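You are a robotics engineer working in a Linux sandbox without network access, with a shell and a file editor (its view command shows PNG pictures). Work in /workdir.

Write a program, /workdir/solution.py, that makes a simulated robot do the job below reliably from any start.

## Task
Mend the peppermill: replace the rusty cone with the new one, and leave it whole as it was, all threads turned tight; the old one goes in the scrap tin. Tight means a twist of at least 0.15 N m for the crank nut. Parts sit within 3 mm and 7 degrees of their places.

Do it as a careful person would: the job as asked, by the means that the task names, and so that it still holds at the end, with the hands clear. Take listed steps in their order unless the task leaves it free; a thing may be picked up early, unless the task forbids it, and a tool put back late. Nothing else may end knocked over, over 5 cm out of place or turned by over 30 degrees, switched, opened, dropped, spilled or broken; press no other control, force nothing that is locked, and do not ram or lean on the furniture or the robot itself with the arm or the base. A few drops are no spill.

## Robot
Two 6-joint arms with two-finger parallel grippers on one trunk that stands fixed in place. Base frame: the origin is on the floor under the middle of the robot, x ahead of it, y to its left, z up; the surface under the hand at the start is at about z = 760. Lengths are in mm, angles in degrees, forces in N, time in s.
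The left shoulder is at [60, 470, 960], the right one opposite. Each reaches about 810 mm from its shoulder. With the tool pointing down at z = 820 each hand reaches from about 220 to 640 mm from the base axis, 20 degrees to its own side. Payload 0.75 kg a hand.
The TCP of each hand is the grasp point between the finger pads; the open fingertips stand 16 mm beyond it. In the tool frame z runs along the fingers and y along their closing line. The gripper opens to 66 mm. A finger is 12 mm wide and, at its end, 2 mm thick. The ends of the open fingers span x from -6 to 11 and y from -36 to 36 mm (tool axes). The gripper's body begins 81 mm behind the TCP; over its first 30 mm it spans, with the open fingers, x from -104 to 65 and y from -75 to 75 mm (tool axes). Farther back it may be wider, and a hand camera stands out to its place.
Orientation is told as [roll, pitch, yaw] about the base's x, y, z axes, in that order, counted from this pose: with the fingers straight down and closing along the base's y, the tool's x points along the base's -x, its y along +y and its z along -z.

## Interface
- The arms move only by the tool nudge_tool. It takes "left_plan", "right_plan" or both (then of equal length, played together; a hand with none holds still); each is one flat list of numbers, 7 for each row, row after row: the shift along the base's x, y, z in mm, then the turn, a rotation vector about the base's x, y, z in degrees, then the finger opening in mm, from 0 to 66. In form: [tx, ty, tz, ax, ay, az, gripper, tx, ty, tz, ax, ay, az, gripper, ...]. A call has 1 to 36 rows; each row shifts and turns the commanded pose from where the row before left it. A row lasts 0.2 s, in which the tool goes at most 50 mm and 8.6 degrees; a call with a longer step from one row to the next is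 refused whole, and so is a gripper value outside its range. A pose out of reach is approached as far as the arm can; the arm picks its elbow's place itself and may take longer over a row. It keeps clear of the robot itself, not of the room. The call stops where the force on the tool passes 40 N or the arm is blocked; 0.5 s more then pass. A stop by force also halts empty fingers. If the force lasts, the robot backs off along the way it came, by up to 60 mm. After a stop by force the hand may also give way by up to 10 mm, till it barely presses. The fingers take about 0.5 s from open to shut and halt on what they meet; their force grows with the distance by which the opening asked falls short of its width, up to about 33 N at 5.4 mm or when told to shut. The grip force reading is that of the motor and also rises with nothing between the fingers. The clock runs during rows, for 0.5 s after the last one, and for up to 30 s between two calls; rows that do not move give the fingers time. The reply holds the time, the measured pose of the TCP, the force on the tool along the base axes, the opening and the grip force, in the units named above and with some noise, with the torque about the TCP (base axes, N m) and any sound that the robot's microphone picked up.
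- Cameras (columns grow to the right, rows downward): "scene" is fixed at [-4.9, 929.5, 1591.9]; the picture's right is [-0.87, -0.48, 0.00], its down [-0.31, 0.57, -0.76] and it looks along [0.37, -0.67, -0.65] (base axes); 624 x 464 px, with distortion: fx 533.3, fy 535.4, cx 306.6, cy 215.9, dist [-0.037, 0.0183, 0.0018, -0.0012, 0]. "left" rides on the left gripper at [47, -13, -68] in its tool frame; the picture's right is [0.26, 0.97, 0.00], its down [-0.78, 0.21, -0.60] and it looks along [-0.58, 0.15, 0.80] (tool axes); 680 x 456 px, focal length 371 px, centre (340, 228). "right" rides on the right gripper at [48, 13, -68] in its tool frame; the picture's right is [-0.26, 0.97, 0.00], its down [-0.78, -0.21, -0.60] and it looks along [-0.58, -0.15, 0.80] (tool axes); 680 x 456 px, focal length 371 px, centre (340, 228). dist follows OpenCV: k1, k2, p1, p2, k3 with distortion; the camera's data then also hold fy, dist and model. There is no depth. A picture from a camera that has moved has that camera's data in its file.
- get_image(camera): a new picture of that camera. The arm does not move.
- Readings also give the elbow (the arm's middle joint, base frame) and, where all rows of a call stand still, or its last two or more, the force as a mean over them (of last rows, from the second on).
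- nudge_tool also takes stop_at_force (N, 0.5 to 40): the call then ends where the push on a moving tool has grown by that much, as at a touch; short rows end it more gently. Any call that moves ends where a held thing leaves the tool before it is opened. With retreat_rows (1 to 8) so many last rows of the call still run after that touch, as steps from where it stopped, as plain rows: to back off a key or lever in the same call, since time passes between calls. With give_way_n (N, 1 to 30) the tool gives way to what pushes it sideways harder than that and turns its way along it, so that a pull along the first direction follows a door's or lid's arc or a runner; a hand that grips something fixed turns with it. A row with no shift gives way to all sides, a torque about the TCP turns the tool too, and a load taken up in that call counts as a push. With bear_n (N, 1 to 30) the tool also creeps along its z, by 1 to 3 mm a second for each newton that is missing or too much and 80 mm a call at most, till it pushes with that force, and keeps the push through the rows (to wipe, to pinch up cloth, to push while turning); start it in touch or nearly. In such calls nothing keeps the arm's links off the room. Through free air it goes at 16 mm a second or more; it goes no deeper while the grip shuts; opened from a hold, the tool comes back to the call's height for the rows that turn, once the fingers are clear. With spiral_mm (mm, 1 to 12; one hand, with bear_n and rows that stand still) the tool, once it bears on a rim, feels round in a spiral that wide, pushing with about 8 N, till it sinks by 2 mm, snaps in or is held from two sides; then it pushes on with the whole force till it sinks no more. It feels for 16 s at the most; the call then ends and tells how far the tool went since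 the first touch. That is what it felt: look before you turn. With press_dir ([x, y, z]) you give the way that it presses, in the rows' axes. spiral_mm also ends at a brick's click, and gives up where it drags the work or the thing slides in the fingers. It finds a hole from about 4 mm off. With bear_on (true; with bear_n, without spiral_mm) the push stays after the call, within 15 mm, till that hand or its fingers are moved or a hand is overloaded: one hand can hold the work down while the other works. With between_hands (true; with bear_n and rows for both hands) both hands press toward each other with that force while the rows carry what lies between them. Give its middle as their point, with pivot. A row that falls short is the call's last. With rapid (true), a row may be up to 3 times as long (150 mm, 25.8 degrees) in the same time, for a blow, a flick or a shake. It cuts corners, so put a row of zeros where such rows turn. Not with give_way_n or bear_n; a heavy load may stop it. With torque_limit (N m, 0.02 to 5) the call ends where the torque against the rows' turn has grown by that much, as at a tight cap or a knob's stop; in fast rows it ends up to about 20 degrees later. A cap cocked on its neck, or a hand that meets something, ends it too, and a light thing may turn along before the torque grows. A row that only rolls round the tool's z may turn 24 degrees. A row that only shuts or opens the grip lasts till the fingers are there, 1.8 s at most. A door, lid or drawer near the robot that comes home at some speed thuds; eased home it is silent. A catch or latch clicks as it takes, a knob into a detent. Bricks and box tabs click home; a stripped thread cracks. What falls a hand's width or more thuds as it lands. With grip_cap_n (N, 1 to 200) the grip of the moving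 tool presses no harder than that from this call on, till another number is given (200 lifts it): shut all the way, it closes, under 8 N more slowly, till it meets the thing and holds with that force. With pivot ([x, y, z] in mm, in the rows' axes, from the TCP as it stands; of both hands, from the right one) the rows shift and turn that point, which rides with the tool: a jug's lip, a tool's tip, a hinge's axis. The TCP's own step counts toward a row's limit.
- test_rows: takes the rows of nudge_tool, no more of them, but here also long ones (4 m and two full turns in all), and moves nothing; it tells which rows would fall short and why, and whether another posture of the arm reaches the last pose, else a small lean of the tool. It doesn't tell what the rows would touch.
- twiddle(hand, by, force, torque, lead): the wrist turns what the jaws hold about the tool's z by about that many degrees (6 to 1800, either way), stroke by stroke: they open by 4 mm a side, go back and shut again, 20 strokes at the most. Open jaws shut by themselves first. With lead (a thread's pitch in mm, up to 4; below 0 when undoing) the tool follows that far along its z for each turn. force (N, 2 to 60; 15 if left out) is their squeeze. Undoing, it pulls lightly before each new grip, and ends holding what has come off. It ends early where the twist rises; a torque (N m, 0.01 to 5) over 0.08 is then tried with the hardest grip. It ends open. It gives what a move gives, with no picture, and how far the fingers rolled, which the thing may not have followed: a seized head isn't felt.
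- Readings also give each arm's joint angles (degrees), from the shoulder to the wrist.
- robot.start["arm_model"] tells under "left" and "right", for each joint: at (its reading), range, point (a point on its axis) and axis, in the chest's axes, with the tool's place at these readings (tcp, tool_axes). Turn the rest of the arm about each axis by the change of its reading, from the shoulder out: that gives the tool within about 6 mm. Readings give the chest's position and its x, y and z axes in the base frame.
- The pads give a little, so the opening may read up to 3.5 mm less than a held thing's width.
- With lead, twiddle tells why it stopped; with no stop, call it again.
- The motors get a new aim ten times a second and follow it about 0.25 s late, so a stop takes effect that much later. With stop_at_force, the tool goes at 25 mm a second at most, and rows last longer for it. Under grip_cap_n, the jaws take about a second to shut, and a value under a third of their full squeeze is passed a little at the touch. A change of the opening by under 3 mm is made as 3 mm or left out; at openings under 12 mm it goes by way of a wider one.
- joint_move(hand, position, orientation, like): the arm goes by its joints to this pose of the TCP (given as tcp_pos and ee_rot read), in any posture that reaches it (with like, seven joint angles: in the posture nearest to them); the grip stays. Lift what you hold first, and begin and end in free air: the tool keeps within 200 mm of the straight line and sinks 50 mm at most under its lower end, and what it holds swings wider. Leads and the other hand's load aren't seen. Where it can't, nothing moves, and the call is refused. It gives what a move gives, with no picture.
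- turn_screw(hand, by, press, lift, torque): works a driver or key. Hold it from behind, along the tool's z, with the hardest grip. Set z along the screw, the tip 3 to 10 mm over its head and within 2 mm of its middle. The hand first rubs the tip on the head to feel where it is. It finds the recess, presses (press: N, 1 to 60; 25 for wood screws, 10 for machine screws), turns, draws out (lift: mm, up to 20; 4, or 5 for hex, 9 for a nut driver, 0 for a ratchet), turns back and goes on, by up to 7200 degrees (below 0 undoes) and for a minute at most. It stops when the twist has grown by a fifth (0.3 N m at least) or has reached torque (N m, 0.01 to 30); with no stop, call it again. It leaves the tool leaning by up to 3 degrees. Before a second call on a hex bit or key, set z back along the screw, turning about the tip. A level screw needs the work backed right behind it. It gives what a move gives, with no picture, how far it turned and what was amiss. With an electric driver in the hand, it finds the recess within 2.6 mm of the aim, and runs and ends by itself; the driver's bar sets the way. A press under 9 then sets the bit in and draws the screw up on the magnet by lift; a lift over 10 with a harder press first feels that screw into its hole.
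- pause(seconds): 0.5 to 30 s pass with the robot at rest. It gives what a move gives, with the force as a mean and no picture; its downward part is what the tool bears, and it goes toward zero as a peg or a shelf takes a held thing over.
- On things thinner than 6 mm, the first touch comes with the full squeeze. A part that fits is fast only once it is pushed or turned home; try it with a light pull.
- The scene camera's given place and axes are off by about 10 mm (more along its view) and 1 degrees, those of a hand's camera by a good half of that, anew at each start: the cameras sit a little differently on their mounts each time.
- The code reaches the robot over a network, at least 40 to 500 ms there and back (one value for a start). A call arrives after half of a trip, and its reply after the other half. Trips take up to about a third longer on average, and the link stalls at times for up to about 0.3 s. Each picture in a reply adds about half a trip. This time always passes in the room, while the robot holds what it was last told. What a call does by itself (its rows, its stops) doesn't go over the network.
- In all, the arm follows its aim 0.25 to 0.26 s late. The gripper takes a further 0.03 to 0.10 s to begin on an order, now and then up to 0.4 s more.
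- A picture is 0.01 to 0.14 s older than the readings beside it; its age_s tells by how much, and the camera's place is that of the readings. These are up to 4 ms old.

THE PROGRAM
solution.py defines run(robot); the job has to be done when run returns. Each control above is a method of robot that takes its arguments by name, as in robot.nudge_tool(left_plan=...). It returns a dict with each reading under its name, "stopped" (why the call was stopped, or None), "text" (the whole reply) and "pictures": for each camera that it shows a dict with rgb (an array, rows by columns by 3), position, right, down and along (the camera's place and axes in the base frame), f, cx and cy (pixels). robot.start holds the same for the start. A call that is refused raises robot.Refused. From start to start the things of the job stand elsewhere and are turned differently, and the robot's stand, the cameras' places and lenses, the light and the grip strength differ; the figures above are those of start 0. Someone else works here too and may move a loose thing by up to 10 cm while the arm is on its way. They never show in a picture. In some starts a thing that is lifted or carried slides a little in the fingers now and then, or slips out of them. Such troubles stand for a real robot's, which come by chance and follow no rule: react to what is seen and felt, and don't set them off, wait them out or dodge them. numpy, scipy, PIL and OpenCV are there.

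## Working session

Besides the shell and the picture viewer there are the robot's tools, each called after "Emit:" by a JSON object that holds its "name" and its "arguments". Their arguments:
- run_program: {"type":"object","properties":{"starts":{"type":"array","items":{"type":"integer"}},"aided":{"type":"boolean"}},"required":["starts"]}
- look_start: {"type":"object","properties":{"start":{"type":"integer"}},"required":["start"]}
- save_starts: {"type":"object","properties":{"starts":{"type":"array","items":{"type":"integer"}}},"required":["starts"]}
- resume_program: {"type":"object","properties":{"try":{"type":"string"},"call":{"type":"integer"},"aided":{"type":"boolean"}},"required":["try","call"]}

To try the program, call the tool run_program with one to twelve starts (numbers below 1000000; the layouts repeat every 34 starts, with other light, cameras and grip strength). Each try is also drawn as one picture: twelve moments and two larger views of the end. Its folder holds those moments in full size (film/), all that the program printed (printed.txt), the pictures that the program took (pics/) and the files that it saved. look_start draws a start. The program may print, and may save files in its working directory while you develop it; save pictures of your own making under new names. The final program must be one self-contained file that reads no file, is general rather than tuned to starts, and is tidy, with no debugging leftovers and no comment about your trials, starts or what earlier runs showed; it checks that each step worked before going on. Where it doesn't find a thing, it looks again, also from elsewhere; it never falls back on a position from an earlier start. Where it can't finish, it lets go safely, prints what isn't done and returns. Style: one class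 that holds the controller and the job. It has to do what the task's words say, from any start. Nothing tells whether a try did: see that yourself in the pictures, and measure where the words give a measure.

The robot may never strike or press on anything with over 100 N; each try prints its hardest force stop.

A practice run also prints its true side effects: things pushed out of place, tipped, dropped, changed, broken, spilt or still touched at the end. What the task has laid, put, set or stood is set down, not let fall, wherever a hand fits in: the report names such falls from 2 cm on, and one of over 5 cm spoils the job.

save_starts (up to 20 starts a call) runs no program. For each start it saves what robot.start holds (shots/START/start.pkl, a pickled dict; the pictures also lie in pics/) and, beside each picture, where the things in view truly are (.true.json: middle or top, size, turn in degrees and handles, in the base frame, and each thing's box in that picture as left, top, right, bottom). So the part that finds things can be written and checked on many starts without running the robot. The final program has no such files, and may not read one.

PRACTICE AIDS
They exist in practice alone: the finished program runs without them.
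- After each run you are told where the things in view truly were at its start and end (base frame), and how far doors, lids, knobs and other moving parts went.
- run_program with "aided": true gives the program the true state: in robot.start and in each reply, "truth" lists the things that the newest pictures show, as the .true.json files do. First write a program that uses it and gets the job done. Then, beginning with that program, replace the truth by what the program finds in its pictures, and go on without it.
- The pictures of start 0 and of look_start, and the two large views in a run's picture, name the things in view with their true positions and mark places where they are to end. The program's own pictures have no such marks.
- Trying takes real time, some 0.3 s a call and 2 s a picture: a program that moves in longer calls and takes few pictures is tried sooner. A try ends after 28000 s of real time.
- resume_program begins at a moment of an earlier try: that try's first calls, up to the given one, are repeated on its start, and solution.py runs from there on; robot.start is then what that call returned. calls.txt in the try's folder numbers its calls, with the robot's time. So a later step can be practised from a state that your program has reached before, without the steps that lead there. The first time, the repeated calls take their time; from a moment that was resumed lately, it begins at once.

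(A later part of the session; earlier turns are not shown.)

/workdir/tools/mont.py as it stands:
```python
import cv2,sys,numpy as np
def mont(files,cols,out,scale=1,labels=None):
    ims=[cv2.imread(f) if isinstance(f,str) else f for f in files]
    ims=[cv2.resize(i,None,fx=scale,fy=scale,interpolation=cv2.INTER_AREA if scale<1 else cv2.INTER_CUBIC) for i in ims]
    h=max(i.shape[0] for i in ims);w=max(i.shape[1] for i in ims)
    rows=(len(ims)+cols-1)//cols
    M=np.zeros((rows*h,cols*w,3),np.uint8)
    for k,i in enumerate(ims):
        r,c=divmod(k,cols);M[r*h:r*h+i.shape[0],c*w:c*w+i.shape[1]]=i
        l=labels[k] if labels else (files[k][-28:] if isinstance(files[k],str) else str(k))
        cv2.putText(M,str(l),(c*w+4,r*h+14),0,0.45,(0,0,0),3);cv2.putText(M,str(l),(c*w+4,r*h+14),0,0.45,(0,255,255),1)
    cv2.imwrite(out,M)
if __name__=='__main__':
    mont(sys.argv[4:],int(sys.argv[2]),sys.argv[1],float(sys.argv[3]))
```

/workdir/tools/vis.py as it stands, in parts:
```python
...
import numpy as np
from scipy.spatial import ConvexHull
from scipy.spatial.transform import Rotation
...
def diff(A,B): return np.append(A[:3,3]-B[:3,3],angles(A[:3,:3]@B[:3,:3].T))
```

```bash
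cd /workdir; mkdir -p src; cat > src/a_geometry.py <<'E'
"""Mends the peppermill: takes it apart, swaps the rusty cone for the new one, and rebuilds it."""

from types import SimpleNamespace

import cv2
import numpy as np
from numpy.linalg import inv, norm
from scipy.spatial import ConvexHull
from scipy.spatial.transform import Rotation


# Poses are 4 x 4 matrices; lengths are in mm and angles in degrees.

DOWN = np.diag([-1.0, 1.0, -1.0])
JOINTS = [0, 1, 3, 4, 5, 6]


def turn(vector):
    return Rotation.from_rotvec(vector, degrees=True).as_matrix()


def angles(rotation):
    return Rotation.from_matrix(rotation).as_rotvec(degrees=True)


def pose(position=(0, 0, 0), rotation=np.eye(3)):
    matrix = np.eye(4)
    matrix[:3, :3], matrix[:3, 3] = rotation, position
    return matrix


def upright(position, yaw=0.0):
    return pose(position, turn([0, 0, yaw]))


def pointing(position, yaw, lean=0.0):
    """The pose of a hand that faces along yaw, its fingers leaning forward from straight down."""
    return pose(position, turn([0, 0, yaw]) @ turn([0, -lean, 0]) @ DOWN)


def raised(place, height):
    return pose((0, 0, height)) @ place


def shifted(place, step):
    return place @ pose(step[:3], turn(step[3:]))


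def carry(matrix, points):
    return np.asarray(points, float) @ matrix[:3, :3].T + matrix[:3, 3]


def difference(to, start):
    """The shift and the turn, in the outer frame's axes, that lead from one pose to another."""
    return np.append(to[:3, 3] - start[:3, 3], angles(to[:3, :3] @ start[:3, :3].T))


def advanced(place, step):
    return pose(place[:3, 3] + step[:3], turn(step[3:]) @ place[:3, :3])


def bearing(vector):
    return np.degrees(np.arctan2(vector[1], vector[0]))


def heading(yaw):
    return turn([0, 0, yaw])[:, 0]


def wrapped(angle, period=360):
    return (angle + period / 2) % period - period / 2


def slant(place):
    return np.degrees(np.arccos(np.clip(place[2, 2], -1, 1)))


def rigid(axes):
    return Rotation.from_matrix(np.transpose(axes)).as_matrix()


def kinematics(arm, joints):
    """The tool's pose at these joint angles, and its Jacobian."""
    frame, axes, points = np.eye(4), [], []
    for axis, point, change in zip(arm.axes, arm.points, joints - arm.rest):
        axes.append(frame[:3, :3] @ axis)
        points.append(carry(frame, point))
        rotation = turn(axis * change)
        frame = frame @ pose(point - rotation @ point, rotation)
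    tool = frame @ arm.tool
    return tool, np.vstack([np.radians(np.cross(axes, tool[:3, 3] - np.array(points))).T, np.transpose(axes)])


def solve_joints(arm, target, joints):
    for _ in range(30):
        tool, jacobian = kinematics(arm, joints)
        error = difference(target, tool)
        if np.abs(error).max() < 0.005:
            break
        step = np.linalg.solve(jacobian.T @ jacobian + 1e-4 * np.eye(6), jacobian.T @ error)
        joints = joints + step * min(1, 15 / np.abs(step).max())
    return joints


E
cat > src/b_shapes.py <<'E'
# A thing is modelled as a list of convex solids, whose outline is fitted to the edges in a picture.

def solid(points):
    hull = ConvexHull(points)
    first, second = np.repeat(np.arange(len(hull.simplices)), 3), hull.neighbors.ravel()
    ends = hull.simplices[:, [[1, 2], [0, 2], [0, 1]]].reshape(-1, 2)
    bend = np.sum(hull.equations[first, :3] * hull.equations[second, :3], axis=1)
    keep = (first < second) & (bend < 0.9999)
    return SimpleNamespace(planes=np.unique(hull.equations.round(5), axis=0), ends=hull.points[ends[keep]],
                           sides=hull.equations[np.stack([first, second], 1)[keep]], sharp=bend[keep] < 0.8)


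def lathe(profile, x=0.0, y=0.0, facets=40):
    arc = np.linspace(0, 2 * np.pi, facets, endpoint=False)
    return solid([(x + r * np.cos(a), y + r * np.sin(a), z) for r, z in profile for a in arc])


def block(xs, ys, zs):
    return solid([(x, y, z) for x in xs for y in ys for z in zs])


def wires(segments):
    """Bare edges that are seen from every side and hide nothing."""
    sides = np.tile([[0, 0, 0, 1.0], [0, 0, 0, -1.0]], (len(segments), 1, 1))
    return SimpleNamespace(planes=sides[0, :1], ends=np.array(segments, float), sides=sides,
                           sharp=np.zeros(len(segments), bool))


def ring(radius, z, x=0.0, y=0.0):
    arc = np.linspace(0, 2 * np.pi, 33)
    points = np.stack([x + radius * np.cos(arc), y + radius * np.sin(arc), z + 0 * arc], 1)
    return wires(np.stack([points[:-1], points[1:]], 1))


def placed(solids, place):
    back = inv(place)
    return [SimpleNamespace(planes=body.planes @ back, ends=carry(place, body.ends), sides=body.sides @ back,
                            sharp=body.sharp) for body in solids]


def hidden(points, eye, solids):
    covered = np.zeros(len(points), bool)
    for body in solids:
        normals, offsets = body.planes[:, :3], body.planes[:, 3] + 0.4
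        here, there = points @ normals.T + offsets, eye @ normals.T + offsets
        crossing = here / (here - there + 1e-12)
        enter = np.where(here > 0, np.where(there > 0, 2, crossing), 0).max(1)
        leave = np.where((here <= 0) & (there > 0), crossing, 1).min(1)
        covered |= enter < leave
    return covered


def outline(solids, eye, spacing):
    """Evenly spaced points, with their tangents, on the silhouettes and creases that the eye sees."""
    points, tangents = [], []
    for body in solids:
        facing = body.sides @ np.append(eye, 1) > 0
        shown = (facing[:, 0] != facing[:, 1]) | (facing.all(1) & body.sharp)
        starts, stops = body.ends[shown].transpose(1, 0, 2)
        length = norm(stops - starts, axis=1)
        count = np.diff(np.round(np.append(0, np.cumsum(length)) / spacing)).astype(int)
        edge = np.repeat(np.arange(len(starts)), count)
        share = (np.arange(len(edge)) - np.repeat(np.cumsum(count) - count, count) + 0.5) / count[edge]
        points.append(starts[edge] + (stops - starts)[edge] * share[:, None])
        tangents.append(((stops - starts) / length[:, None])[edge])
    points, tangents = np.vstack(points), np.vstack(tangents)
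    seen = ~hidden(points, eye, solids)
    return points[seen], tangents[seen]


def prepare(picture, camera):
    """A view: the picture's colours and their slopes, the camera's pose, and which pixels are of use."""
    rgb = np.asarray(picture["rgb"], np.float32) / 255
    lab = cv2.cvtColor(rgb ** 0.8, cv2.COLOR_RGB2Lab)
    smooth = cv2.GaussianBlur(lab * np.float32([1, 1.4, 1.4]), (0, 0), 0.9)
    return SimpleNamespace(rgb=rgb, lab=lab, camera=camera, focal=picture["f"],
                           slopes=[cv2.Sobel(smooth, -1, dx, 1 - dx, scale=1 / 8) for dx in (1, 0)],
                           centre=np.array([picture["cx"], picture["cy"]]) - 0.5,
                           free=np.ones(lab.shape[:2], np.uint8))


def project(view, points, place=np.eye(4)):
    points = carry(inv(view.camera) @ place, points)
    return view.focal * points[..., :2] / np.maximum(points[..., 2:], 1) + view.centre


def ray(view, pixel):
    direction = view.camera[:3, :3] @ np.append((pixel - view.centre) / view.focal, 1)
    return direction / norm(direction)


def on_level(view, pixel, height):
    direction = ray(view, pixel)
    return view.camera[:3, 3] + direction * (height - view.camera[2, 3]) / min(direction[2], -0.05)


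def sample(image, pixels):
    pixels = pixels.astype(np.float32)
    return cv2.remap(image, pixels[..., 0], pixels[..., 1], cv2.INTER_LINEAR)


def silhouette(view, solids, place, margin=0):
    mask = np.zeros(view.free.shape, np.uint8)
    for body in solids:
        pixels = project(view, body.ends.reshape(-1, 3), place).clip(-5000, 5000)
        cv2.fillConvexPoly(mask, cv2.convexHull(pixels.round().astype(np.int32)), 1)
    return cv2.dilate(mask, np.ones((2 * margin + 1,) * 2)) > 0


def contour(view, solids, place, pitch=3):
    """The outline's usable points, their pixels, and its normals there."""
    eye = carry(inv(place), view.camera[:3, 3])
    points, tangents = outline(solids, eye, pitch * norm(eye) / view.focal)
    pixels = project(view, points, place)
    ahead = project(view, points + 0.1 * tangents, place) - pixels
    normals = ahead[:, ::-1] * [1, -1] / (norm(ahead, axis=1, keepdims=True) + 1e-9)
    usable = ((pixels > 3) & (pixels < np.array(view.free.shape[::-1]) - 4)).all(1)
    usable[usable] = view.free[tuple(pixels[usable].round().astype(int).T[::-1])] > 0
    return points[usable], pixels[usable], normals[usable]


def edge_strength(slopes, pixels, normals):
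    """How steep the colours are across and along the outline at these pixels."""
    gx, gy = (sample(slope, pixels) for slope in slopes)
    nx, ny = normals[..., :1], normals[..., 1:]
    return norm(gx * nx + gy * ny, axis=-1), norm(gx * ny - gy * nx, axis=-1)


def edge_peaks(view, pixels, normals, reach):
    steps = np.arange(-reach - 1, reach + 2.0)
    line = pixels[:, None] + steps[:, None] * normals[:, None]
    across, along = edge_strength(view.slopes, line, normals[:, None])
    left, middle, right = across[:, :-2], across[:, 1:-1], across[:, 2:]
    peak = (middle > left) & (middle >= right) & (sample(view.free, line)[:, 1:-1] > 0)
    offset = steps[1:-1] + peak * 0.5 * (left - right) / np.minimum(left + right - 2 * middle, -1e-6)
    strength = np.maximum(middle - 1.5 * along[:, 1:-1] - 0.3, 0) * peak
    return offset, strength / (strength + 1.5)


def slide(view, solids, place, reach, step=2):
    """Slides the outline over the picture; gives the best pose at the same distance, and its score."""
    _, pixels, normals = contour(view, solids, place, 5)
    if len(pixels) < 10:
        return place, 0.0
    grid = np.arange(-reach, reach + 1, step)
    shifts = np.stack(np.meshgrid(grid, grid), -1).reshape(-1, 1, 2)
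    slopes = [cv2.GaussianBlur(slope, (0, 0), 0.5 * step) for slope in view.slopes]
    across, along = edge_strength(slopes, pixels + shifts, normals)
    strength = np.maximum(across - 1.5 * along - 0.2, 0)
    scores = (strength / (strength + 1) * sample(view.free, pixels + shifts)).mean(1)
    middle = pixels.mean(0)
    swing = turn(np.degrees(np.cross(ray(view, middle), ray(view, middle + shifts[scores.argmax(), 0]))))
    eye = view.camera[:3, 3]
    return pose(eye + swing @ (place[:3, 3] - eye), place[:3, :3]), float(scores.max())


def refine(view, solids, guess, spread, reaches=(12, 6, 3), start=None):
    """Fits the outline to the edges nearby; spread is how far the guess may be off along and about its axes.

    Gives the pose, and the mean strength of the edges under the outline."""
    place = guess if start is None else start
    stiffness = np.diag(1 / np.square(spread))
    for reach in reaches:
        points, pixels, normals = contour(view, solids, place)
        if len(points) < 12:
            return guess, 0.0
        offset, strength = edge_peaks(view, pixels, normals, reach)
        slope = np.stack([np.sum((project(view, points, shifted(place, 0.01 * axis)) - pixels) * normals, 1)
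                          for axis in np.eye(6)], 1) / 0.01
        for width in np.geomspace(reach / 2, max(reach / 5, 0.7), 6):
            moved = np.sum((project(view, points, place) - pixels) * normals, 1)
            pull = strength * np.exp(-0.5 * ((offset - moved[:, None]) / width) ** 2)
            total = pull.sum(1)
            error = (pull * offset).sum(1) / (total + 1e-9) - moved
            weight = total / (total + 0.3) * np.minimum(total, 1) ** 0.5 / (6 * width ** 2)
            away = difference(inv(guess) @ place, np.eye(4))
            place = shifted(place, np.linalg.solve(slope.T * weight @ slope + stiffness,
                                                   slope.T * weight @ error - stiffness @ away))
    return place, float(total.mean())


E
cat > src/c_models.py <<'E'
# The hand. Finger corners are in the tool's axes, y counted outward from the finger's inner face.

OPEN = 66.0
MOUNT = {"left": pose((47.5, -12.5, -67.9), rigid([[0.256, 0.9667, 0], [-0.7757, 0.2053, -0.5967],
                                                    [-0.5769, 0.1527, 0.8025]])),
         "right": pose((47.5, 12.5, -67.9), rigid([[-0.256, 0.9667, 0], [-0.7757, -0.2053, -0.5967],
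                                                   [-0.5769, -0.1527, 0.8025]]))}
FINGER_EDGES = np.array([[[8.55, 0.1, 16], [-1.95, 0, 16]], [[9.3, 2.2, 11.7], [13.8, 14.4, -12.8]],
                         [[-3, 0.3, 13], [-14.95, 3.6, -20]]])
FINGER_HULL = np.array([[8.55, 0, 16], [-1.95, 0, 16], [19, 29, -42], [-28, 7, -56], [17, 3.6, -42],
                        [-26, 50, -50], [23, 40, -30]])
PLAY = np.array([0.25, 0.65, 0.4, 0.08, 0.12, 0.2])
LEAST_STEP = np.array([0.12, 0.2, 0.3, 0.02, 0.02, 0.1])


def both_fingers(points, gap):
    return [points * [1, side, 1] + [0, side * gap / 2, 0] for side in (-1, 1)]


# The mill stands on its origin with x along the crank; each part has its origin under its own middle.

BASE = [block((-56.8, 56.8), (-56.8, 56.8), (0, 7.5)), block((-49.8, 49.8), (-49.8, 49.8), (6.5, 71.5)),
        block((-54.6, 54.6), (-54.6, 54.6), (70.6, 76.8))]
BASE += [ring(3, 77.2, x, y) for x in (-43.1, 43.1) for y in (-43.1, 43.1)]
HOPPER = [lathe([(26.3, -1), (26.3, 39)]), lathe([(26.3, 37), (30.3, 41), (30.3, 59.5)])]
LID = [lathe([(31, 5.3), (31, 8.3), (10, 15.6)]), lathe([(10, 15.6), (10, 28)])]
CRANK = [block((-9.9, 9.9), (-9.9, 9.9), (0, 10)), block((9.9, 74.5), (-5.9, 5.9), (0.3, 4.8)),
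         lathe([(10.8, 10), (10.8, 30.7), (6.3, 35)], 66)]
NUT = [lathe([(11.8, 0), (11.8, 14), (7.4, 18.4), (2, 20.1)])]
SEATS = {"hopper": 78, "lid": 132, "crank": 160, "nut": 170}
SHAPES = {"hopper": HOPPER, "lid": LID, "crank": CRANK, "nut": NUT}


E
cat > src/d_job.py <<'E'
class Trouble(Exception):
    pass


class Mender:
    def __init__(self, robot):
        self.robot = robot
        self.reply = robot.start
        self.arms = {hand: self.read_arm(hand) for hand in ("left", "right")}
        self.mill = None
        self.table = 760.0
        self.fitted = ["hopper", "lid", "crank", "nut"]

    # Arms

    def read_arm(self, hand):
        model, chest = self.reply["arm_model"][hand], np.array(self.reply["chest position"])
        axes = np.array(model["axis"])[JOINTS]
        arm = SimpleNamespace(axes=axes / norm(axes, axis=1, keepdims=True),
                              points=np.array(model["point"])[JOINTS] + chest, rest=np.array(model["at"])[JOINTS],
                              tool=pose(chest + model["tcp"], rigid(model["tool_axes"])), offsets=np.zeros(6),
                              shift=np.zeros(3), play=np.zeros(6), gap=OPEN, mount=MOUNT[hand])
        arm.joints = solve_joints(arm, self.read_tool(hand), arm.rest)
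        arm.told_mount = inv(self.read_tool(hand)) @ self.read_camera(self.reply["pictures"][hand])
        return arm

    def read_tool(self, hand):
        rotation = Rotation.from_euler("xyz", self.reply[hand + "_ee_rot"], degrees=True).as_matrix()
        return pose(self.reply[hand + "_tcp_pos"], rotation @ DOWN)

    @staticmethod
    def read_camera(picture):
        return pose(picture["position"], rigid([picture["right"], picture["down"], picture["along"]]))

    def take_reply(self, reply):
        self.reply = reply
        for hand, arm in self.arms.items():
            arm.joints = solve_joints(arm, self.read_tool(hand), np.array(reply[hand + "_joint angles"])[JOINTS])

    def tool(self, hand):
        """Where the hand truly is, by the calibration."""
        arm = self.arms[hand]
        return pose(arm.shift) @ kinematics(arm, arm.joints + arm.offsets)[0]

    def joints_for(self, hand, target, near):
        arm = self.arms[hand]
        return solve_joints(arm, pose(-arm.shift) @ target, near + arm.offsets) - arm.offsets

    def follow(self, hand, path, **options):
        """Leads the joints along a path, each commanded past its friction on the side it moves to."""
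        arm = self.arms[hand]
        start, play, anchor = arm.joints + arm.play, arm.play.copy(), arm.joints.copy()
        rows, last = [], kinematics(arm, start)[0]
        for index, joints in enumerate(path):
            way = path[min(index + 1, len(path) - 1)] - anchor
            moving = np.abs(way) > LEAST_STEP
            play[moving] = (np.sign(way) * PLAY)[moving]
            anchor[moving] = joints[moving]
            command = kinematics(arm, joints + play)[0]
            rows.append([*difference(command, last), arm.gap])
            last = command
        rows.append([0] * 6 + [arm.gap])
        for first in range(0, len(rows), 36):
            plan = [float(value) for row in rows[first:first + 36] for value in row]
            self.take_reply(self.robot.nudge_tool(**{hand + "_plan": plan}, **options))
            if self.reply["stopped"] or "out of reach" in self.reply["text"]:
                arm.play = np.zeros(6)
                return False
        arm.play = np.clip(path[-1] + play - arm.joints, -PLAY, PLAY)
        return True

    def move(self, hand, *targets, stride=30, **options):
        """Moves the hand in straight lines through these poses; tells whether nothing stopped it."""
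        path, joints, start = [], self.arms[hand].joints, self.tool(hand)
        for target in targets:
            step = difference(target, start)
            count = int(np.ceil(max(norm(step[:3]) / stride, norm(step[3:]) / 6.5, 0.1)))
            for share in np.arange(1, count + 1) / count:
                joints = self.joints_for(hand, advanced(start, step * share), joints)
                path.append(joints)
            start = target
        return self.follow(hand, path, **options)

    def settle(self, hand, target, within=0.5, height=1.5):
        """Corrects the hand's pose; the wrist makes the steps that are too small for the big joints."""
        arm = self.arms[hand]
        weights = np.array([1, 1, min(1, within / height), 0.5, 0.5, 0.5])
        for _ in range(7):
            error = difference(target, self.tool(hand))
            if norm(error[:2]) < within and abs(error[2]) < height and norm(error[3:]) < 0.6 + within:
                return True
            jacobian = kinematics(arm, arm.joints)[1]
            step = np.linalg.solve(jacobian, error)
            free = (np.abs(step) > LEAST_STEP) | (np.arange(6) > 2)
            step[:] = 0
            step[free] = np.linalg.lstsq(jacobian[:, free] * weights[:, None], error * weights, rcond=None)[0]
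            self.follow(hand, [arm.joints + step])
        return False

    def set_gap(self, hand, gap, **options):
        self.arms[hand].gap = gap
        self.take_reply(self.robot.nudge_tool(**{hand + "_plan": [0, 0, 0, 0, 0, 0, float(gap)] * 2}, **options))
        return self.reply[hand + "_finger_gap"]

    def radial(self, hand, point):
        return bearing(np.asarray(point)[:2] - self.arms[hand].points[1, :2])

    # Seeing

    def look(self, hand):
        arm = self.arms[hand]
        picture = self.robot.get_image(camera=hand)["pictures"][hand]
        arm.joints = solve_joints(arm, self.read_camera(picture) @ inv(arm.told_mount), arm.joints)
        view = prepare(picture, self.tool(hand) @ arm.mount)
        view.joints = arm.joints
        fingers = [solid(points) for points in both_fingers(FINGER_HULL, self.reply[hand + "_finger_gap"])]
        view.free[silhouette(view, fingers, self.tool(hand), 4)] = 0
        return view

    def calibrate_camera(self, hand):
        """Finds where the hand's camera sits from the outline of the open fingers."""
        arm = self.arms[hand]
        view = self.look(hand)
        view.free[:], view.camera = 1, MOUNT[hand]
        edges = [wires(points) for points in both_fingers(FINGER_EDGES, OPEN)]
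        tries = [slide(view, edges, pose(MOUNT[hand][:3, 2] * depth), 60, 3) for depth in range(-18, 19, 3)]
        start = max(tries, key=lambda found: found[1])[0]
        tool, score = refine(view, edges, np.eye(4), (8, 8, 10, 0.5, 0.5, 0.5), (10, 5, 3), start)
        arm.mount = inv(tool) @ MOUNT[hand]
        return score

    def mill_shape(self):
        return BASE + [body for name in self.fitted for body in placed(SHAPES[name], pose((0, 0, SEATS[name])))]

    def calibrate_arm(self, hand, sightings):
        """Finds the joints' offsets, the camera's tilt and the mill's pose that explain these sightings of it."""
        arm = self.arms[hand]
        weights = np.array([1, 1, 1, 3, 3, 3]) / 0.5
        spread = np.array([0.01, 0.4, 0.4, 3, 3, 3, 0.3, 0.3, 0.3, 100, 100, 100, 100])
        mill = upright(self.mill[:3, 3], bearing(self.mill[:, 0]))

        def errors(x):
            stand = advanced(mill, np.array([*x[9:12], 0, 0, x[12]]))
            mount = pose(rotation=turn(x[6:9])) @ arm.mount
            return np.concatenate([difference(stand @ inv(mount @ seen), kinematics(arm, joints + x[:6])[0]) * weights
                                   for joints, seen in sightings] + [x / spread])

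        fit = least_squares(errors, np.zeros(13), loss="soft_l1")
        arm.offsets, arm.mount = fit.x[:6], pose(rotation=turn(fit.x[6:9])) @ arm.mount
        self.mill = advanced(mill, np.array([*fit.x[9:12], 0, 0, fit.x[12]]))
        self.table = self.mill[2, 3]
        return fit.fun[:-13].reshape(-1, 6) / weights


E
sed -i 's/^from scipy.spatial import ConvexHull/from scipy.optimize import least_squares\nfrom scipy.spatial import ConvexHull/' src/a_geometry.py
cat > src/dev.py <<'E'
import pickle, time
np.set_printoptions(suppress=True, precision=1, linewidth=160)
LOG = open('log.txt', 'w', buffering=1)
def log(*a): print(*a, file=LOG)
class Spy:
    def __init__(s, r): s.r = r; s.start = r.start; s.Refused = r.Refused; s.T = {}; s.n = 0; s.tr(r.start); s.calls = []
    def tr(s, r):
        for t in r.get('truth', []): s.T[t['name']] = t
    def __getattr__(s, k):
        def f(**a):
            r = getattr(s.r, k)(**a); s.n += 1; s.tr(r)
            s.calls.append((k, a, {x: y for x, y in r.items() if x != 'pictures'}))
            x = [t for t in r['text'].split('\n') if not t.startswith(('left_', 'right_', 'chest', 't:', 'left joints', 'right joints', 'taken'))]
            if x or r['stopped']: log('  #%d' % s.n, k, r['stopped'], x)
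            return r
        return f
class Dev(Mender):
    nv = 0
    def look(s, hand, tag=''):
        v = super().look(hand); v.name = 'v%03d' % s.robot.n; s.lastview = v
        cv2.imwrite(v.name + '.png', (v.rgb[:, :, ::-1] * 255).round().astype(np.uint8))
        pickle.dump(dict(camera=v.camera, tool=s.tool(hand), joints=v.joints, gap=s.reply[hand + '_finger_gap'], mill=s.mill, table=s.table, truth=dict(s.robot.T), hand=hand, fitted=list(s.fitted), mount=s.arms[hand].mount), open(v.name + '.pkl', 'wb'))
        return v
    def st(s, tag, hand='left', target=None):
        t = s.tool(hand)
        log('#%d' % s.robot.n, tag, 't', s.reply['t'], 'p', t[:3, 3], 'err', None if target is None else difference(t, target), 'F', s.reply[hand + '_ft_force'], 'gap', s.reply[hand + '_finger_gap'], s.reply[hand + '_grip_force'])
    def truth(s, *names):
        for n in names:
            t = s.robot.T.get(n)
            if t: log('     truth', n, t['centre'], 'yaw', t['yaw'], 'tilt', t['tilt'])
E
cat > src/exp.py <<'E'
def run(robot):
    m = Dev(Spy(robot)); L = 'left'
    try: exp(m, L)
    finally: pickle.dump(m.robot.calls, open('calls.pkl', 'wb'))
def calib(m, L):
    t = m.robot.T['brass hopper']; m.mill = upright(t['centre'][:2] + [760], t['yaw'])
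    m.move('right', pointing((280, -300, 1066), 0))
    c = m.mill[:3, 3]; r = m.radial(L, c); S = []
    for k, (dy, back, z, lean) in enumerate([(0, 110, 300, 0), (-50, 70, 235, 0), (45, 70, 235, 0), (0, 70, 190, 22), (0, 40, 235, 0)]):
        m.move(L, pointing(c - heading(r + dy) * back + [0, 0, z], r + dy, lean))
        if k == 0: log('fingers', m.calibrate_camera(L), difference(m.arms[L].mount, MOUNT[L]))
        v = m.look(L); sh = m.mill_shape()
        p, _ = slide(v, sh, m.mill, 60 if k == 0 else 20)
        p, sc = refine(v, sh, p, (10, 10, 10, 4, 4, 4), (16, 10, 6, 3))
        S.append((v.joints, inv(v.camera) @ p)); mount = m.arms[L].mount
        e = m.calibrate_arm(L, S)
        if k < 4: m.arms[L].mount = mount
        log('sc %.2f' % sc, m.arms[L].offsets, m.mill[:3, 3], bearing(m.mill[:, 0]))
    log(e.round(2))
def exp(m, L):
    calib(m, L)
    c = m.mill[:3, 3]; r = m.radial(L, c)
    T = pointing(c + [0, 0, 215], r); m.move(L, T); m.st('above', L, T); m.settle(L, T); m.st('settled', L, T); m.look(L)
    m.set_gap(L, 36)
    T = pointing(c + [0, 0, 189], r); m.move(L, T, stride=8); m.st('at', L, T); m.settle(L, T, height=1); m.st('settled', L, T); m.look(L)
    m.set_gap(L, 0); m.st('shut', L, T); m.look(L)
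    m.take_reply(m.robot.twiddle(hand=L, by=-1800, force=25, torque=0.6, lead=-1.5)); m.st('twiddled', L, T); log(m.reply['left_ee_rot']); m.look(L); m.truth('crank nut', 'peppermill', 'mill crank')
E
cat > build.sh <<'E'
#!/bin/bash
# build.sh [exp-file]: dev build;  build.sh final: final build
cd /workdir
cat src/a_geometry.py src/b_shapes.py src/c_models.py src/d_job.py > core.py
if [ "$1" = final ]; then cp core.py solution.py; else cat core.py src/dev.py src/${1:-exp}.py > solution.py; fi
python3 -m py_compile solution.py
E
chmod +x build.sh; ./build.sh
```

```text
(no output)
```

Emit:
{"name": "run_program", "arguments": {"starts": [1], "aided": true}}

```text
start 1: the program ran to its end; ended at 112 s after 25 calls; force stops 0; side effects: none; picture: runs/007_start1/film.png
truly, at the start (base frame, mm): peppermill middle [404.0, 128.0, 851.0], turned -84.0 degrees; new cone middle [467.0, 307.0, 789.0], turned 153.0 degrees; brass hopper middle [410.0, 128.0, 868.0], turned -84.0 degrees; hopper lid middle [410.0, 128.0, 906.0], turned -84.0 degrees; mill crank middle [413.0, 95.0, 938.0], turned -84.0 degrees; crank nut middle [410.0, 128.0, 940.0], turned -84.0 degrees; scrap top [465.0, -164.0, 764.0], turned -102.0 degrees; spares board middle [445.0, 308.0, 771.0], turned -115.0 degrees; scrap tin middle [465.0, -164.0, 772.0], turned -102.0 degrees
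truly, at the end (base frame, mm): peppermill middle [404.0, 128.0, 851.0], turned -84.0 degrees; new cone middle [467.0, 307.0, 789.0], turned 153.0 degrees; brass hopper middle [410.0, 129.0, 868.0], turned -84.0 degrees; hopper lid middle [410.0, 129.0, 906.0], turned -84.0 degrees; mill crank middle [417.0, 96.0, 938.0], turned -78.0 degrees; crank nut middle [410.0, 129.0, 941.0], turned 66.0 degrees; spares board middle [445.0, 308.0, 771.0], turned -115.0 degrees; peppermill leaflet middle [708.0, 115.0, 893.0], turned -88.0 degrees; scrap tin middle [465.0, -164.0, 772.0], turned -102.0 degrees
```

```bash
cd /workdir; d=$(ls -d runs/* | tail -1); echo $d; cat $d/log.txt
```

```text
runs/007_start1
fingers 0.820916954969716 [-0.2 -3.1  3.8  0.   0.1 -0.5]
sc 0.47 [-0.  -0.  -0.   3.  -1.3 -0. ] [410.5 120.1 761.3] -84.28720043177091
sc 0.55 [-0.  -0.4 -0.1  2.6 -0.7 -1.4] [407.6 120.6 763.6] -85.71535118470382
sc 0.52 [-0.  -0.2 -0.1  2.8 -0.9 -1.2] [408.5 119.7 762. ] -85.51807356093506
sc 0.47 [-0.  -0.   0.1  2.8 -1.3 -1.1] [408.9 119.2 759.6] -85.3921737924386
sc 0.40 [-0.  -0.1  0.2  2.8 -1.3 -1. ] [408.4 119.8 759.6] -85.39088636177894
[[-0.4  0.2 -0.9 -0.2 -0.2 -0.1]
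 [ 0.3  0.4 -0.   0.1  0.  -0. ]
 [-0.3 -0.6 -0.  -0.   0.  -0. ]
 [-0.3  0.5  0.  -0.1 -0.  -0. ]
 [ 1.8 -1.7  0.9  1.   1.7  0.2]]
#13 above t 21.8 p [408.7 120.6 969.9] err [ 0.3  0.8 -4.6  0.1  0.   0.1] F [-7.5, 7.6, -2.5] gap 66.0 0.0
#14 settled t 22.9 p [408.8 120.  973.5] err [ 0.4  0.2 -1.1 -0.   0.1  0.2] F [-7.6, 6.8, -2.6] gap 66.0 0.0
#17 at t 26.7 p [406.9 121.1 946.1] err [-1.5  1.3 -2.4  0.3  0.1 -0.1] F [-3.1, 3.8, 0.9] gap 36.0 0.0
#20 settled t 30.4 p [408.3 119.7 948.8] err [-0.1 -0.1  0.3 -0.  -0.2 -0.2] F [-6.0, 6.6, -1.8] gap 36.0 0.1
#22 shut t 32.1 p [408.4 119.6 948.9] err [-0.  -0.2  0.4 -0.  -0.2 -0.2] F [-4.7, 4.3, -0.2] gap 22.8 32.6
  #24 twiddle None ['fingers rolled: -153.0', 'strokes: 5']
#24 twiddled t 111.5 p [409.  120.1 939.3] err [  0.6   0.3  -9.3   1.1   0.4 174.3] F [0.5, -0.6, 0.1] gap 65.5 0.0
[-1.9, -1.7, 129.7]
     truth crank nut [410.0, 129.0, 941.0] yaw 66.0 tilt 0
     truth peppermill [404.0, 128.0, 851.0] yaw -84.0 tilt 0
     truth mill crank [417.0, 96.0, 938.0] yaw -78.0 tilt 1
```

```bash
cd /workdir; cat > tools/show.py <<'E'
import sys,pickle,glob; sys.path[:0]=['/workdir','/workdir/tools']
from core import *
from mont import mont
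np.set_printoptions(suppress=True,precision=2,linewidth=160)
def load(f,mask=True):
    d=pickle.load(open(f[:-4]+'.pkl','rb'));rgb=cv2.imread(f)[:,:,::-1].copy()
    v=prepare(dict(rgb=rgb,f=370.7,cx=340,cy=228),d['camera']);v.d=d;v.name=f
    if mask: v.free[silhouette(v,[solid(p) for p in both_fingers(FINGER_HULL,d['gap'])],d['tool'],4)]=0
    return v
def draw(v,items=(),scale=1,gamma=.7,mask=False):
    im=cv2.resize((255*v.rgb[:,:,::-1]**gamma).astype(np.uint8),None,fx=scale,fy=scale,interpolation=cv2.INTER_CUBIC)
    if mask:
        cs,_=cv2.findContours(1-v.free,cv2.RETR_LIST,cv2.CHAIN_APPROX_NONE);cv2.drawContours(im,[(c*scale).astype(int) for c in cs],-1,(255,0,0),1)
    for k,(s,p) in enumerate(items):
        for q in contour(v,s,p)[1]: cv2.circle(im,tuple(map(int,((q+.5)*scale-.5).round())),1 if scale>1.5 else 0,[(0,255,255),(255,0,255),(0,255,0),(0,0,255)][k%4],-1)
    return im
def millshape(f): return Mender.mill_shape(SimpleNamespace(fitted=f))
E
python3 - <<'E'
import sys; sys.path.insert(0,'tools')
from show import *
C=pickle.load(open('runs/007_start1/calls.pkl','rb'));print(C[23][2]['text'][:900])
V=[load(f) for f in sorted(glob.glob('runs/007_start1/v*.png'))]
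mont([draw(v,[(millshape(v.d['fitted']),v.d['mill'])],mask=True) for v in V[-6:]],3,'v/a.png',1,[v.name for v in V[-6:]])
E
```

```text
t: 111.5
left_tcp_pos: [413.2, 129.4, 939.7]
left_ee_rot: [-1.9, -1.7, 129.7]
left_ft_force: [0.5, -0.6, 0.1]
left_mean force: [0.14, -0.31, 0.05]
left_moment: [0.02, 0.06, -0.06]
left_finger_gap: 65.5
left_grip_force: 0.0
left_joint angles: [44.8, 29.7, 0.0, 70.2, -2.0, 81.6, 174.8]
left_elbow: [201.9, 329.1, 1191.1]
right_tcp_pos: [276.9, -302.9, 1070.1]
right_ee_rot: [0.7, -0.3, -0.1]
right_ft_force: [-0.4, 0.6, -0.7]
right_mean force: [0.15, 0.27, 0.16]
right_moment: [0.0, -0.02, -0.01]
right_finger_gap: 66.0
right_grip_force: 0.0
right_joint angles: [37.3, -16.6, 0.0, 105.6, 0.4, 90.3, 37.4]
right_elbow: [36.9, -487.1, 1265.1]
chest position: [0.3, 0.0, 959.8]
chest axes: [[1.0, 0.0, 0.0], [0.0, 1.0, 0.0], [0.0, 0.0, 1.0]]
fingers rolled: -153.0
strokes: 5
```

View /workdir/v/a.png

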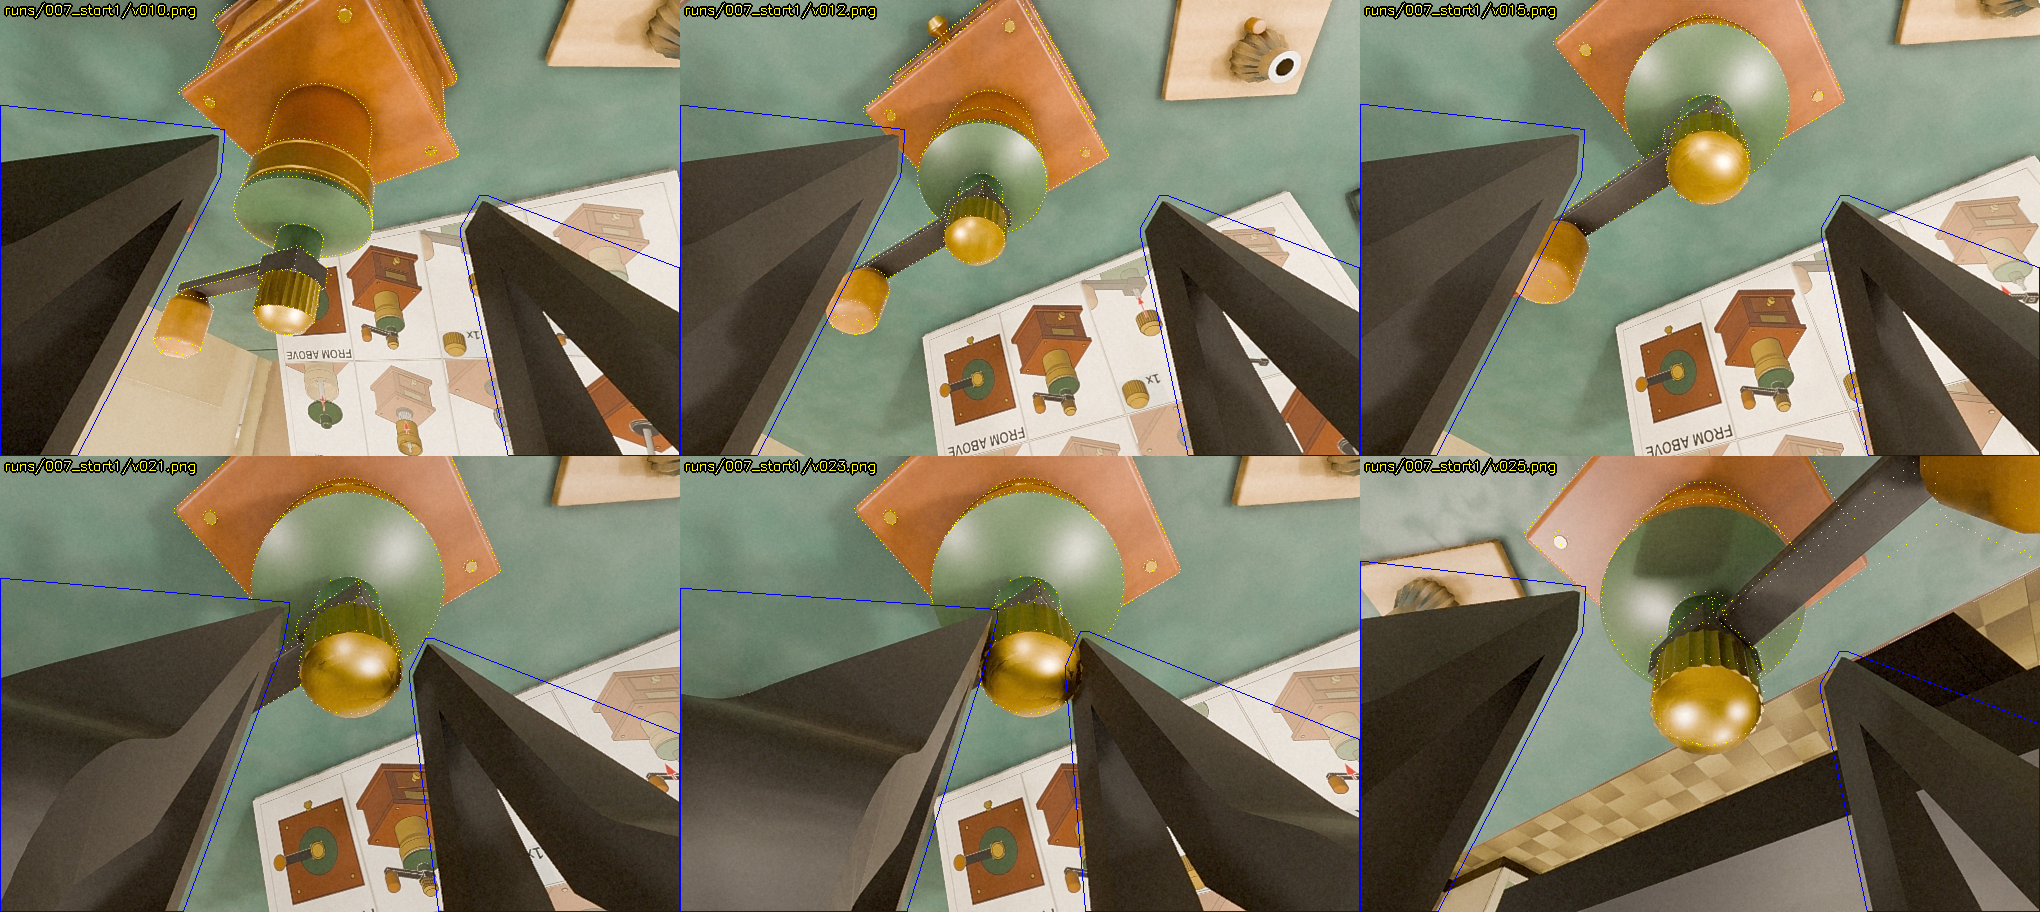

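```bash
cd /workdir
python3 - <<'E'
import re
s=open('src/d_job.py').read()
a=s.index('    def follow(');b=s.index('    def move(')
s=s[:a]+'''    def follow(self, hand, path, **options):
        """Leads the joints along a path, each commanded past its friction on the side it moves to."""
        arm = self.arms[hand]
        lag = solve_joints(arm, arm.command, arm.joints) - arm.joints
        play = np.clip(lag - arm.sag, -PLAY, PLAY)
        arm.sag, anchor, commands = lag - play, arm.joints.copy(), []
        for index, joints in enumerate(path):
            way = path[min(index + 1, len(path) - 1)] - anchor
            moving = np.abs(way) > LEAST_STEP
            play[moving] = (np.sign(way) * PLAY)[moving]
            anchor[moving] = joints[moving]
            commands.append(kinematics(arm, joints + arm.sag + play)[0])
        return self.send(hand, commands + commands[-1:], **options)

    def send(self, hand, commands, **options):
        """Sends commanded poses as rows; tells whether they all ran."""
        arm = self.arms[hand]
        for first in range(0, len(commands), 36):
            plan = []
            for command in commands[first:first + 36]:
                plan += [*map(float, difference(command, arm.command)), float(arm.gap)]
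                arm.command = command
            self.take_reply(self.robot.nudge_tool(**{hand + "_plan": plan}, **options))
            if self.reply["stopped"] or "out of reach" in self.reply["text"]:
                arm.command = self.read_tool(hand)
                return False
        return True

    def anchor(self, hand):
        """Commands the present pose outright, so that the command is known exactly."""
        arm = self.arms[hand]
        arm.command = kinematics(arm, arm.joints + arm.sag)[0]
        orientation = Rotation.from_matrix(arm.command[:3, :3] @ DOWN).as_euler("xyz", degrees=True)
        self.take_reply(self.robot.joint_move(hand=hand, position=arm.command[:3, 3].tolist(),
                                              orientation=orientation.tolist()))

    def roll(self, hand, angle, rise=0.0, pace=20, **options):
        """Turns the hand about its own axis, clockwise as seen from the wrist."""
        start, count = self.arms[hand].command, int(np.ceil(abs(angle) / pace))
        return self.send(hand, [shifted(start, np.array([0, 0, -rise, 0, 0, angle]) * (k + 1) / count)
                                for k in range(count)], **options)

'''+s[b:]
s=s.replace('shift=np.zeros(3), play=np.zeros(6), gap=OPEN, mount=MOUNT[hand])','shift=np.zeros(3), sag=np.zeros(6), gap=OPEN, mount=MOUNT[hand],\n                              command=self.read_tool(hand))')
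open('src/d_job.py','w').write(s)
s=open('src/exp.py').read()
s=s[:s.index('def exp(')]
s=s.replace("    m.move('right'","    m.anchor(L); m.st('anch')\n    m.move('right'").replace("p, _ = slide(v, sh, m.mill, 60 if k == 0 else 20)","p = slide(v, sh, m.mill, 60)[0] if k < 2 else m.mill").replace("(10, 10, 10, 4, 4, 4), (16, 10, 6, 3)","(10, 10, 10, 4, 4, 4) if k < 2 else (3, 3, 3, 1, 1, 1), (16, 10, 6, 3) if k < 2 else (10, 5, 3)")
s+='''def exp(m, L):
    calib(m, L); A = m.arms[L]
    c = m.mill[:3, 3]; r = m.radial(L, c)
    T = pointing(c + [0, 0, 215], r - 150); m.move(L, T); m.st('above', L, T); m.settle(L, T); m.st('settled', L, T); log(A.sag, A.joints)
    m.set_gap(L, 36)
    T = pointing(c + [0, 0, 189.5], r - 150); m.move(L, T, stride=8); m.st('at', L, T); m.settle(L, T, height=1); m.st('settled', L, T)
    def tq(tag):
        log('#%d' % m.robot.n, tag, m.tool(L)[:3, 3] - c, 'tilt', m.tool(L)[:2, 2] * 57.3, 'q6', A.joints[5].round(1), 'lag', (solve_joints(A, A.command, A.joints) - A.joints), m.reply['left_moment'], m.reply['left_ft_force'], m.reply['left_finger_gap'])
    m.roll(L, -5); tq('free'); m.roll(L, 5); tq('free')
    m.set_gap(L, 0); tq('shut')
    for k in range(12): m.roll(L, -2); tq('r')
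    m.roll(L, -276, 1); tq('big')
    for k in range(7):
        m.set_gap(L, 36); m.robot.get_image(camera='left'); m.truth('crank nut', 'mill crank')
        m.roll(L, 300); tq('back'); m.set_gap(L, 0); m.roll(L, -300, 1.3); tq('big')
    m.look(L); m.truth('crank nut', 'peppermill', 'mill crank')
'''
open('src/exp.py','w').write(s)
E
./build.sh
```

```text
(no output)
```

Emit:
{"name": "run_program", "arguments": {"starts": [1], "aided": true}}

```text
start 1: the program ran to its end; ended at 128 s after 72 calls; force stops 0; side effects: none; picture: runs/008_start1/film.png
truly, at the start (base frame, mm): peppermill middle [404.0, 128.0, 851.0], turned -84.0 degrees; new cone middle [467.0, 307.0, 789.0], turned 153.0 degrees; brass hopper middle [410.0, 128.0, 868.0], turned -84.0 degrees; hopper lid middle [410.0, 128.0, 906.0], turned -84.0 degrees; mill crank middle [413.0, 95.0, 938.0], turned -84.0 degrees; crank nut middle [410.0, 128.0, 940.0], turned -84.0 degrees; scrap top [465.0, -164.0, 764.0], turned -102.0 degrees; spares board middle [445.0, 308.0, 771.0], turned -115.0 degrees; scrap tin middle [465.0, -164.0, 772.0], turned -102.0 degrees
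truly, at the end (base frame, mm): peppermill middle [385.0, 92.0, 851.0], turned -83.0 degrees; new cone middle [467.0, 307.0, 789.0], turned 153.0 degrees; brass hopper middle [390.0, 93.0, 868.0], turned -84.0 degrees; hopper lid middle [391.0, 93.0, 906.0], turned -84.0 degrees; mill crank middle [395.0, 58.0, 935.0], turned -83.0 degrees; crank nut middle [391.0, 93.0, 943.0], turned 177.0 degrees; spares board middle [445.0, 308.0, 771.0], turned -115.0 degrees; peppermill leaflet middle [708.0, 115.0, 893.0], turned -88.0 degrees; scrap tin middle [465.0, -164.0, 772.0], turned -102.0 degrees
```

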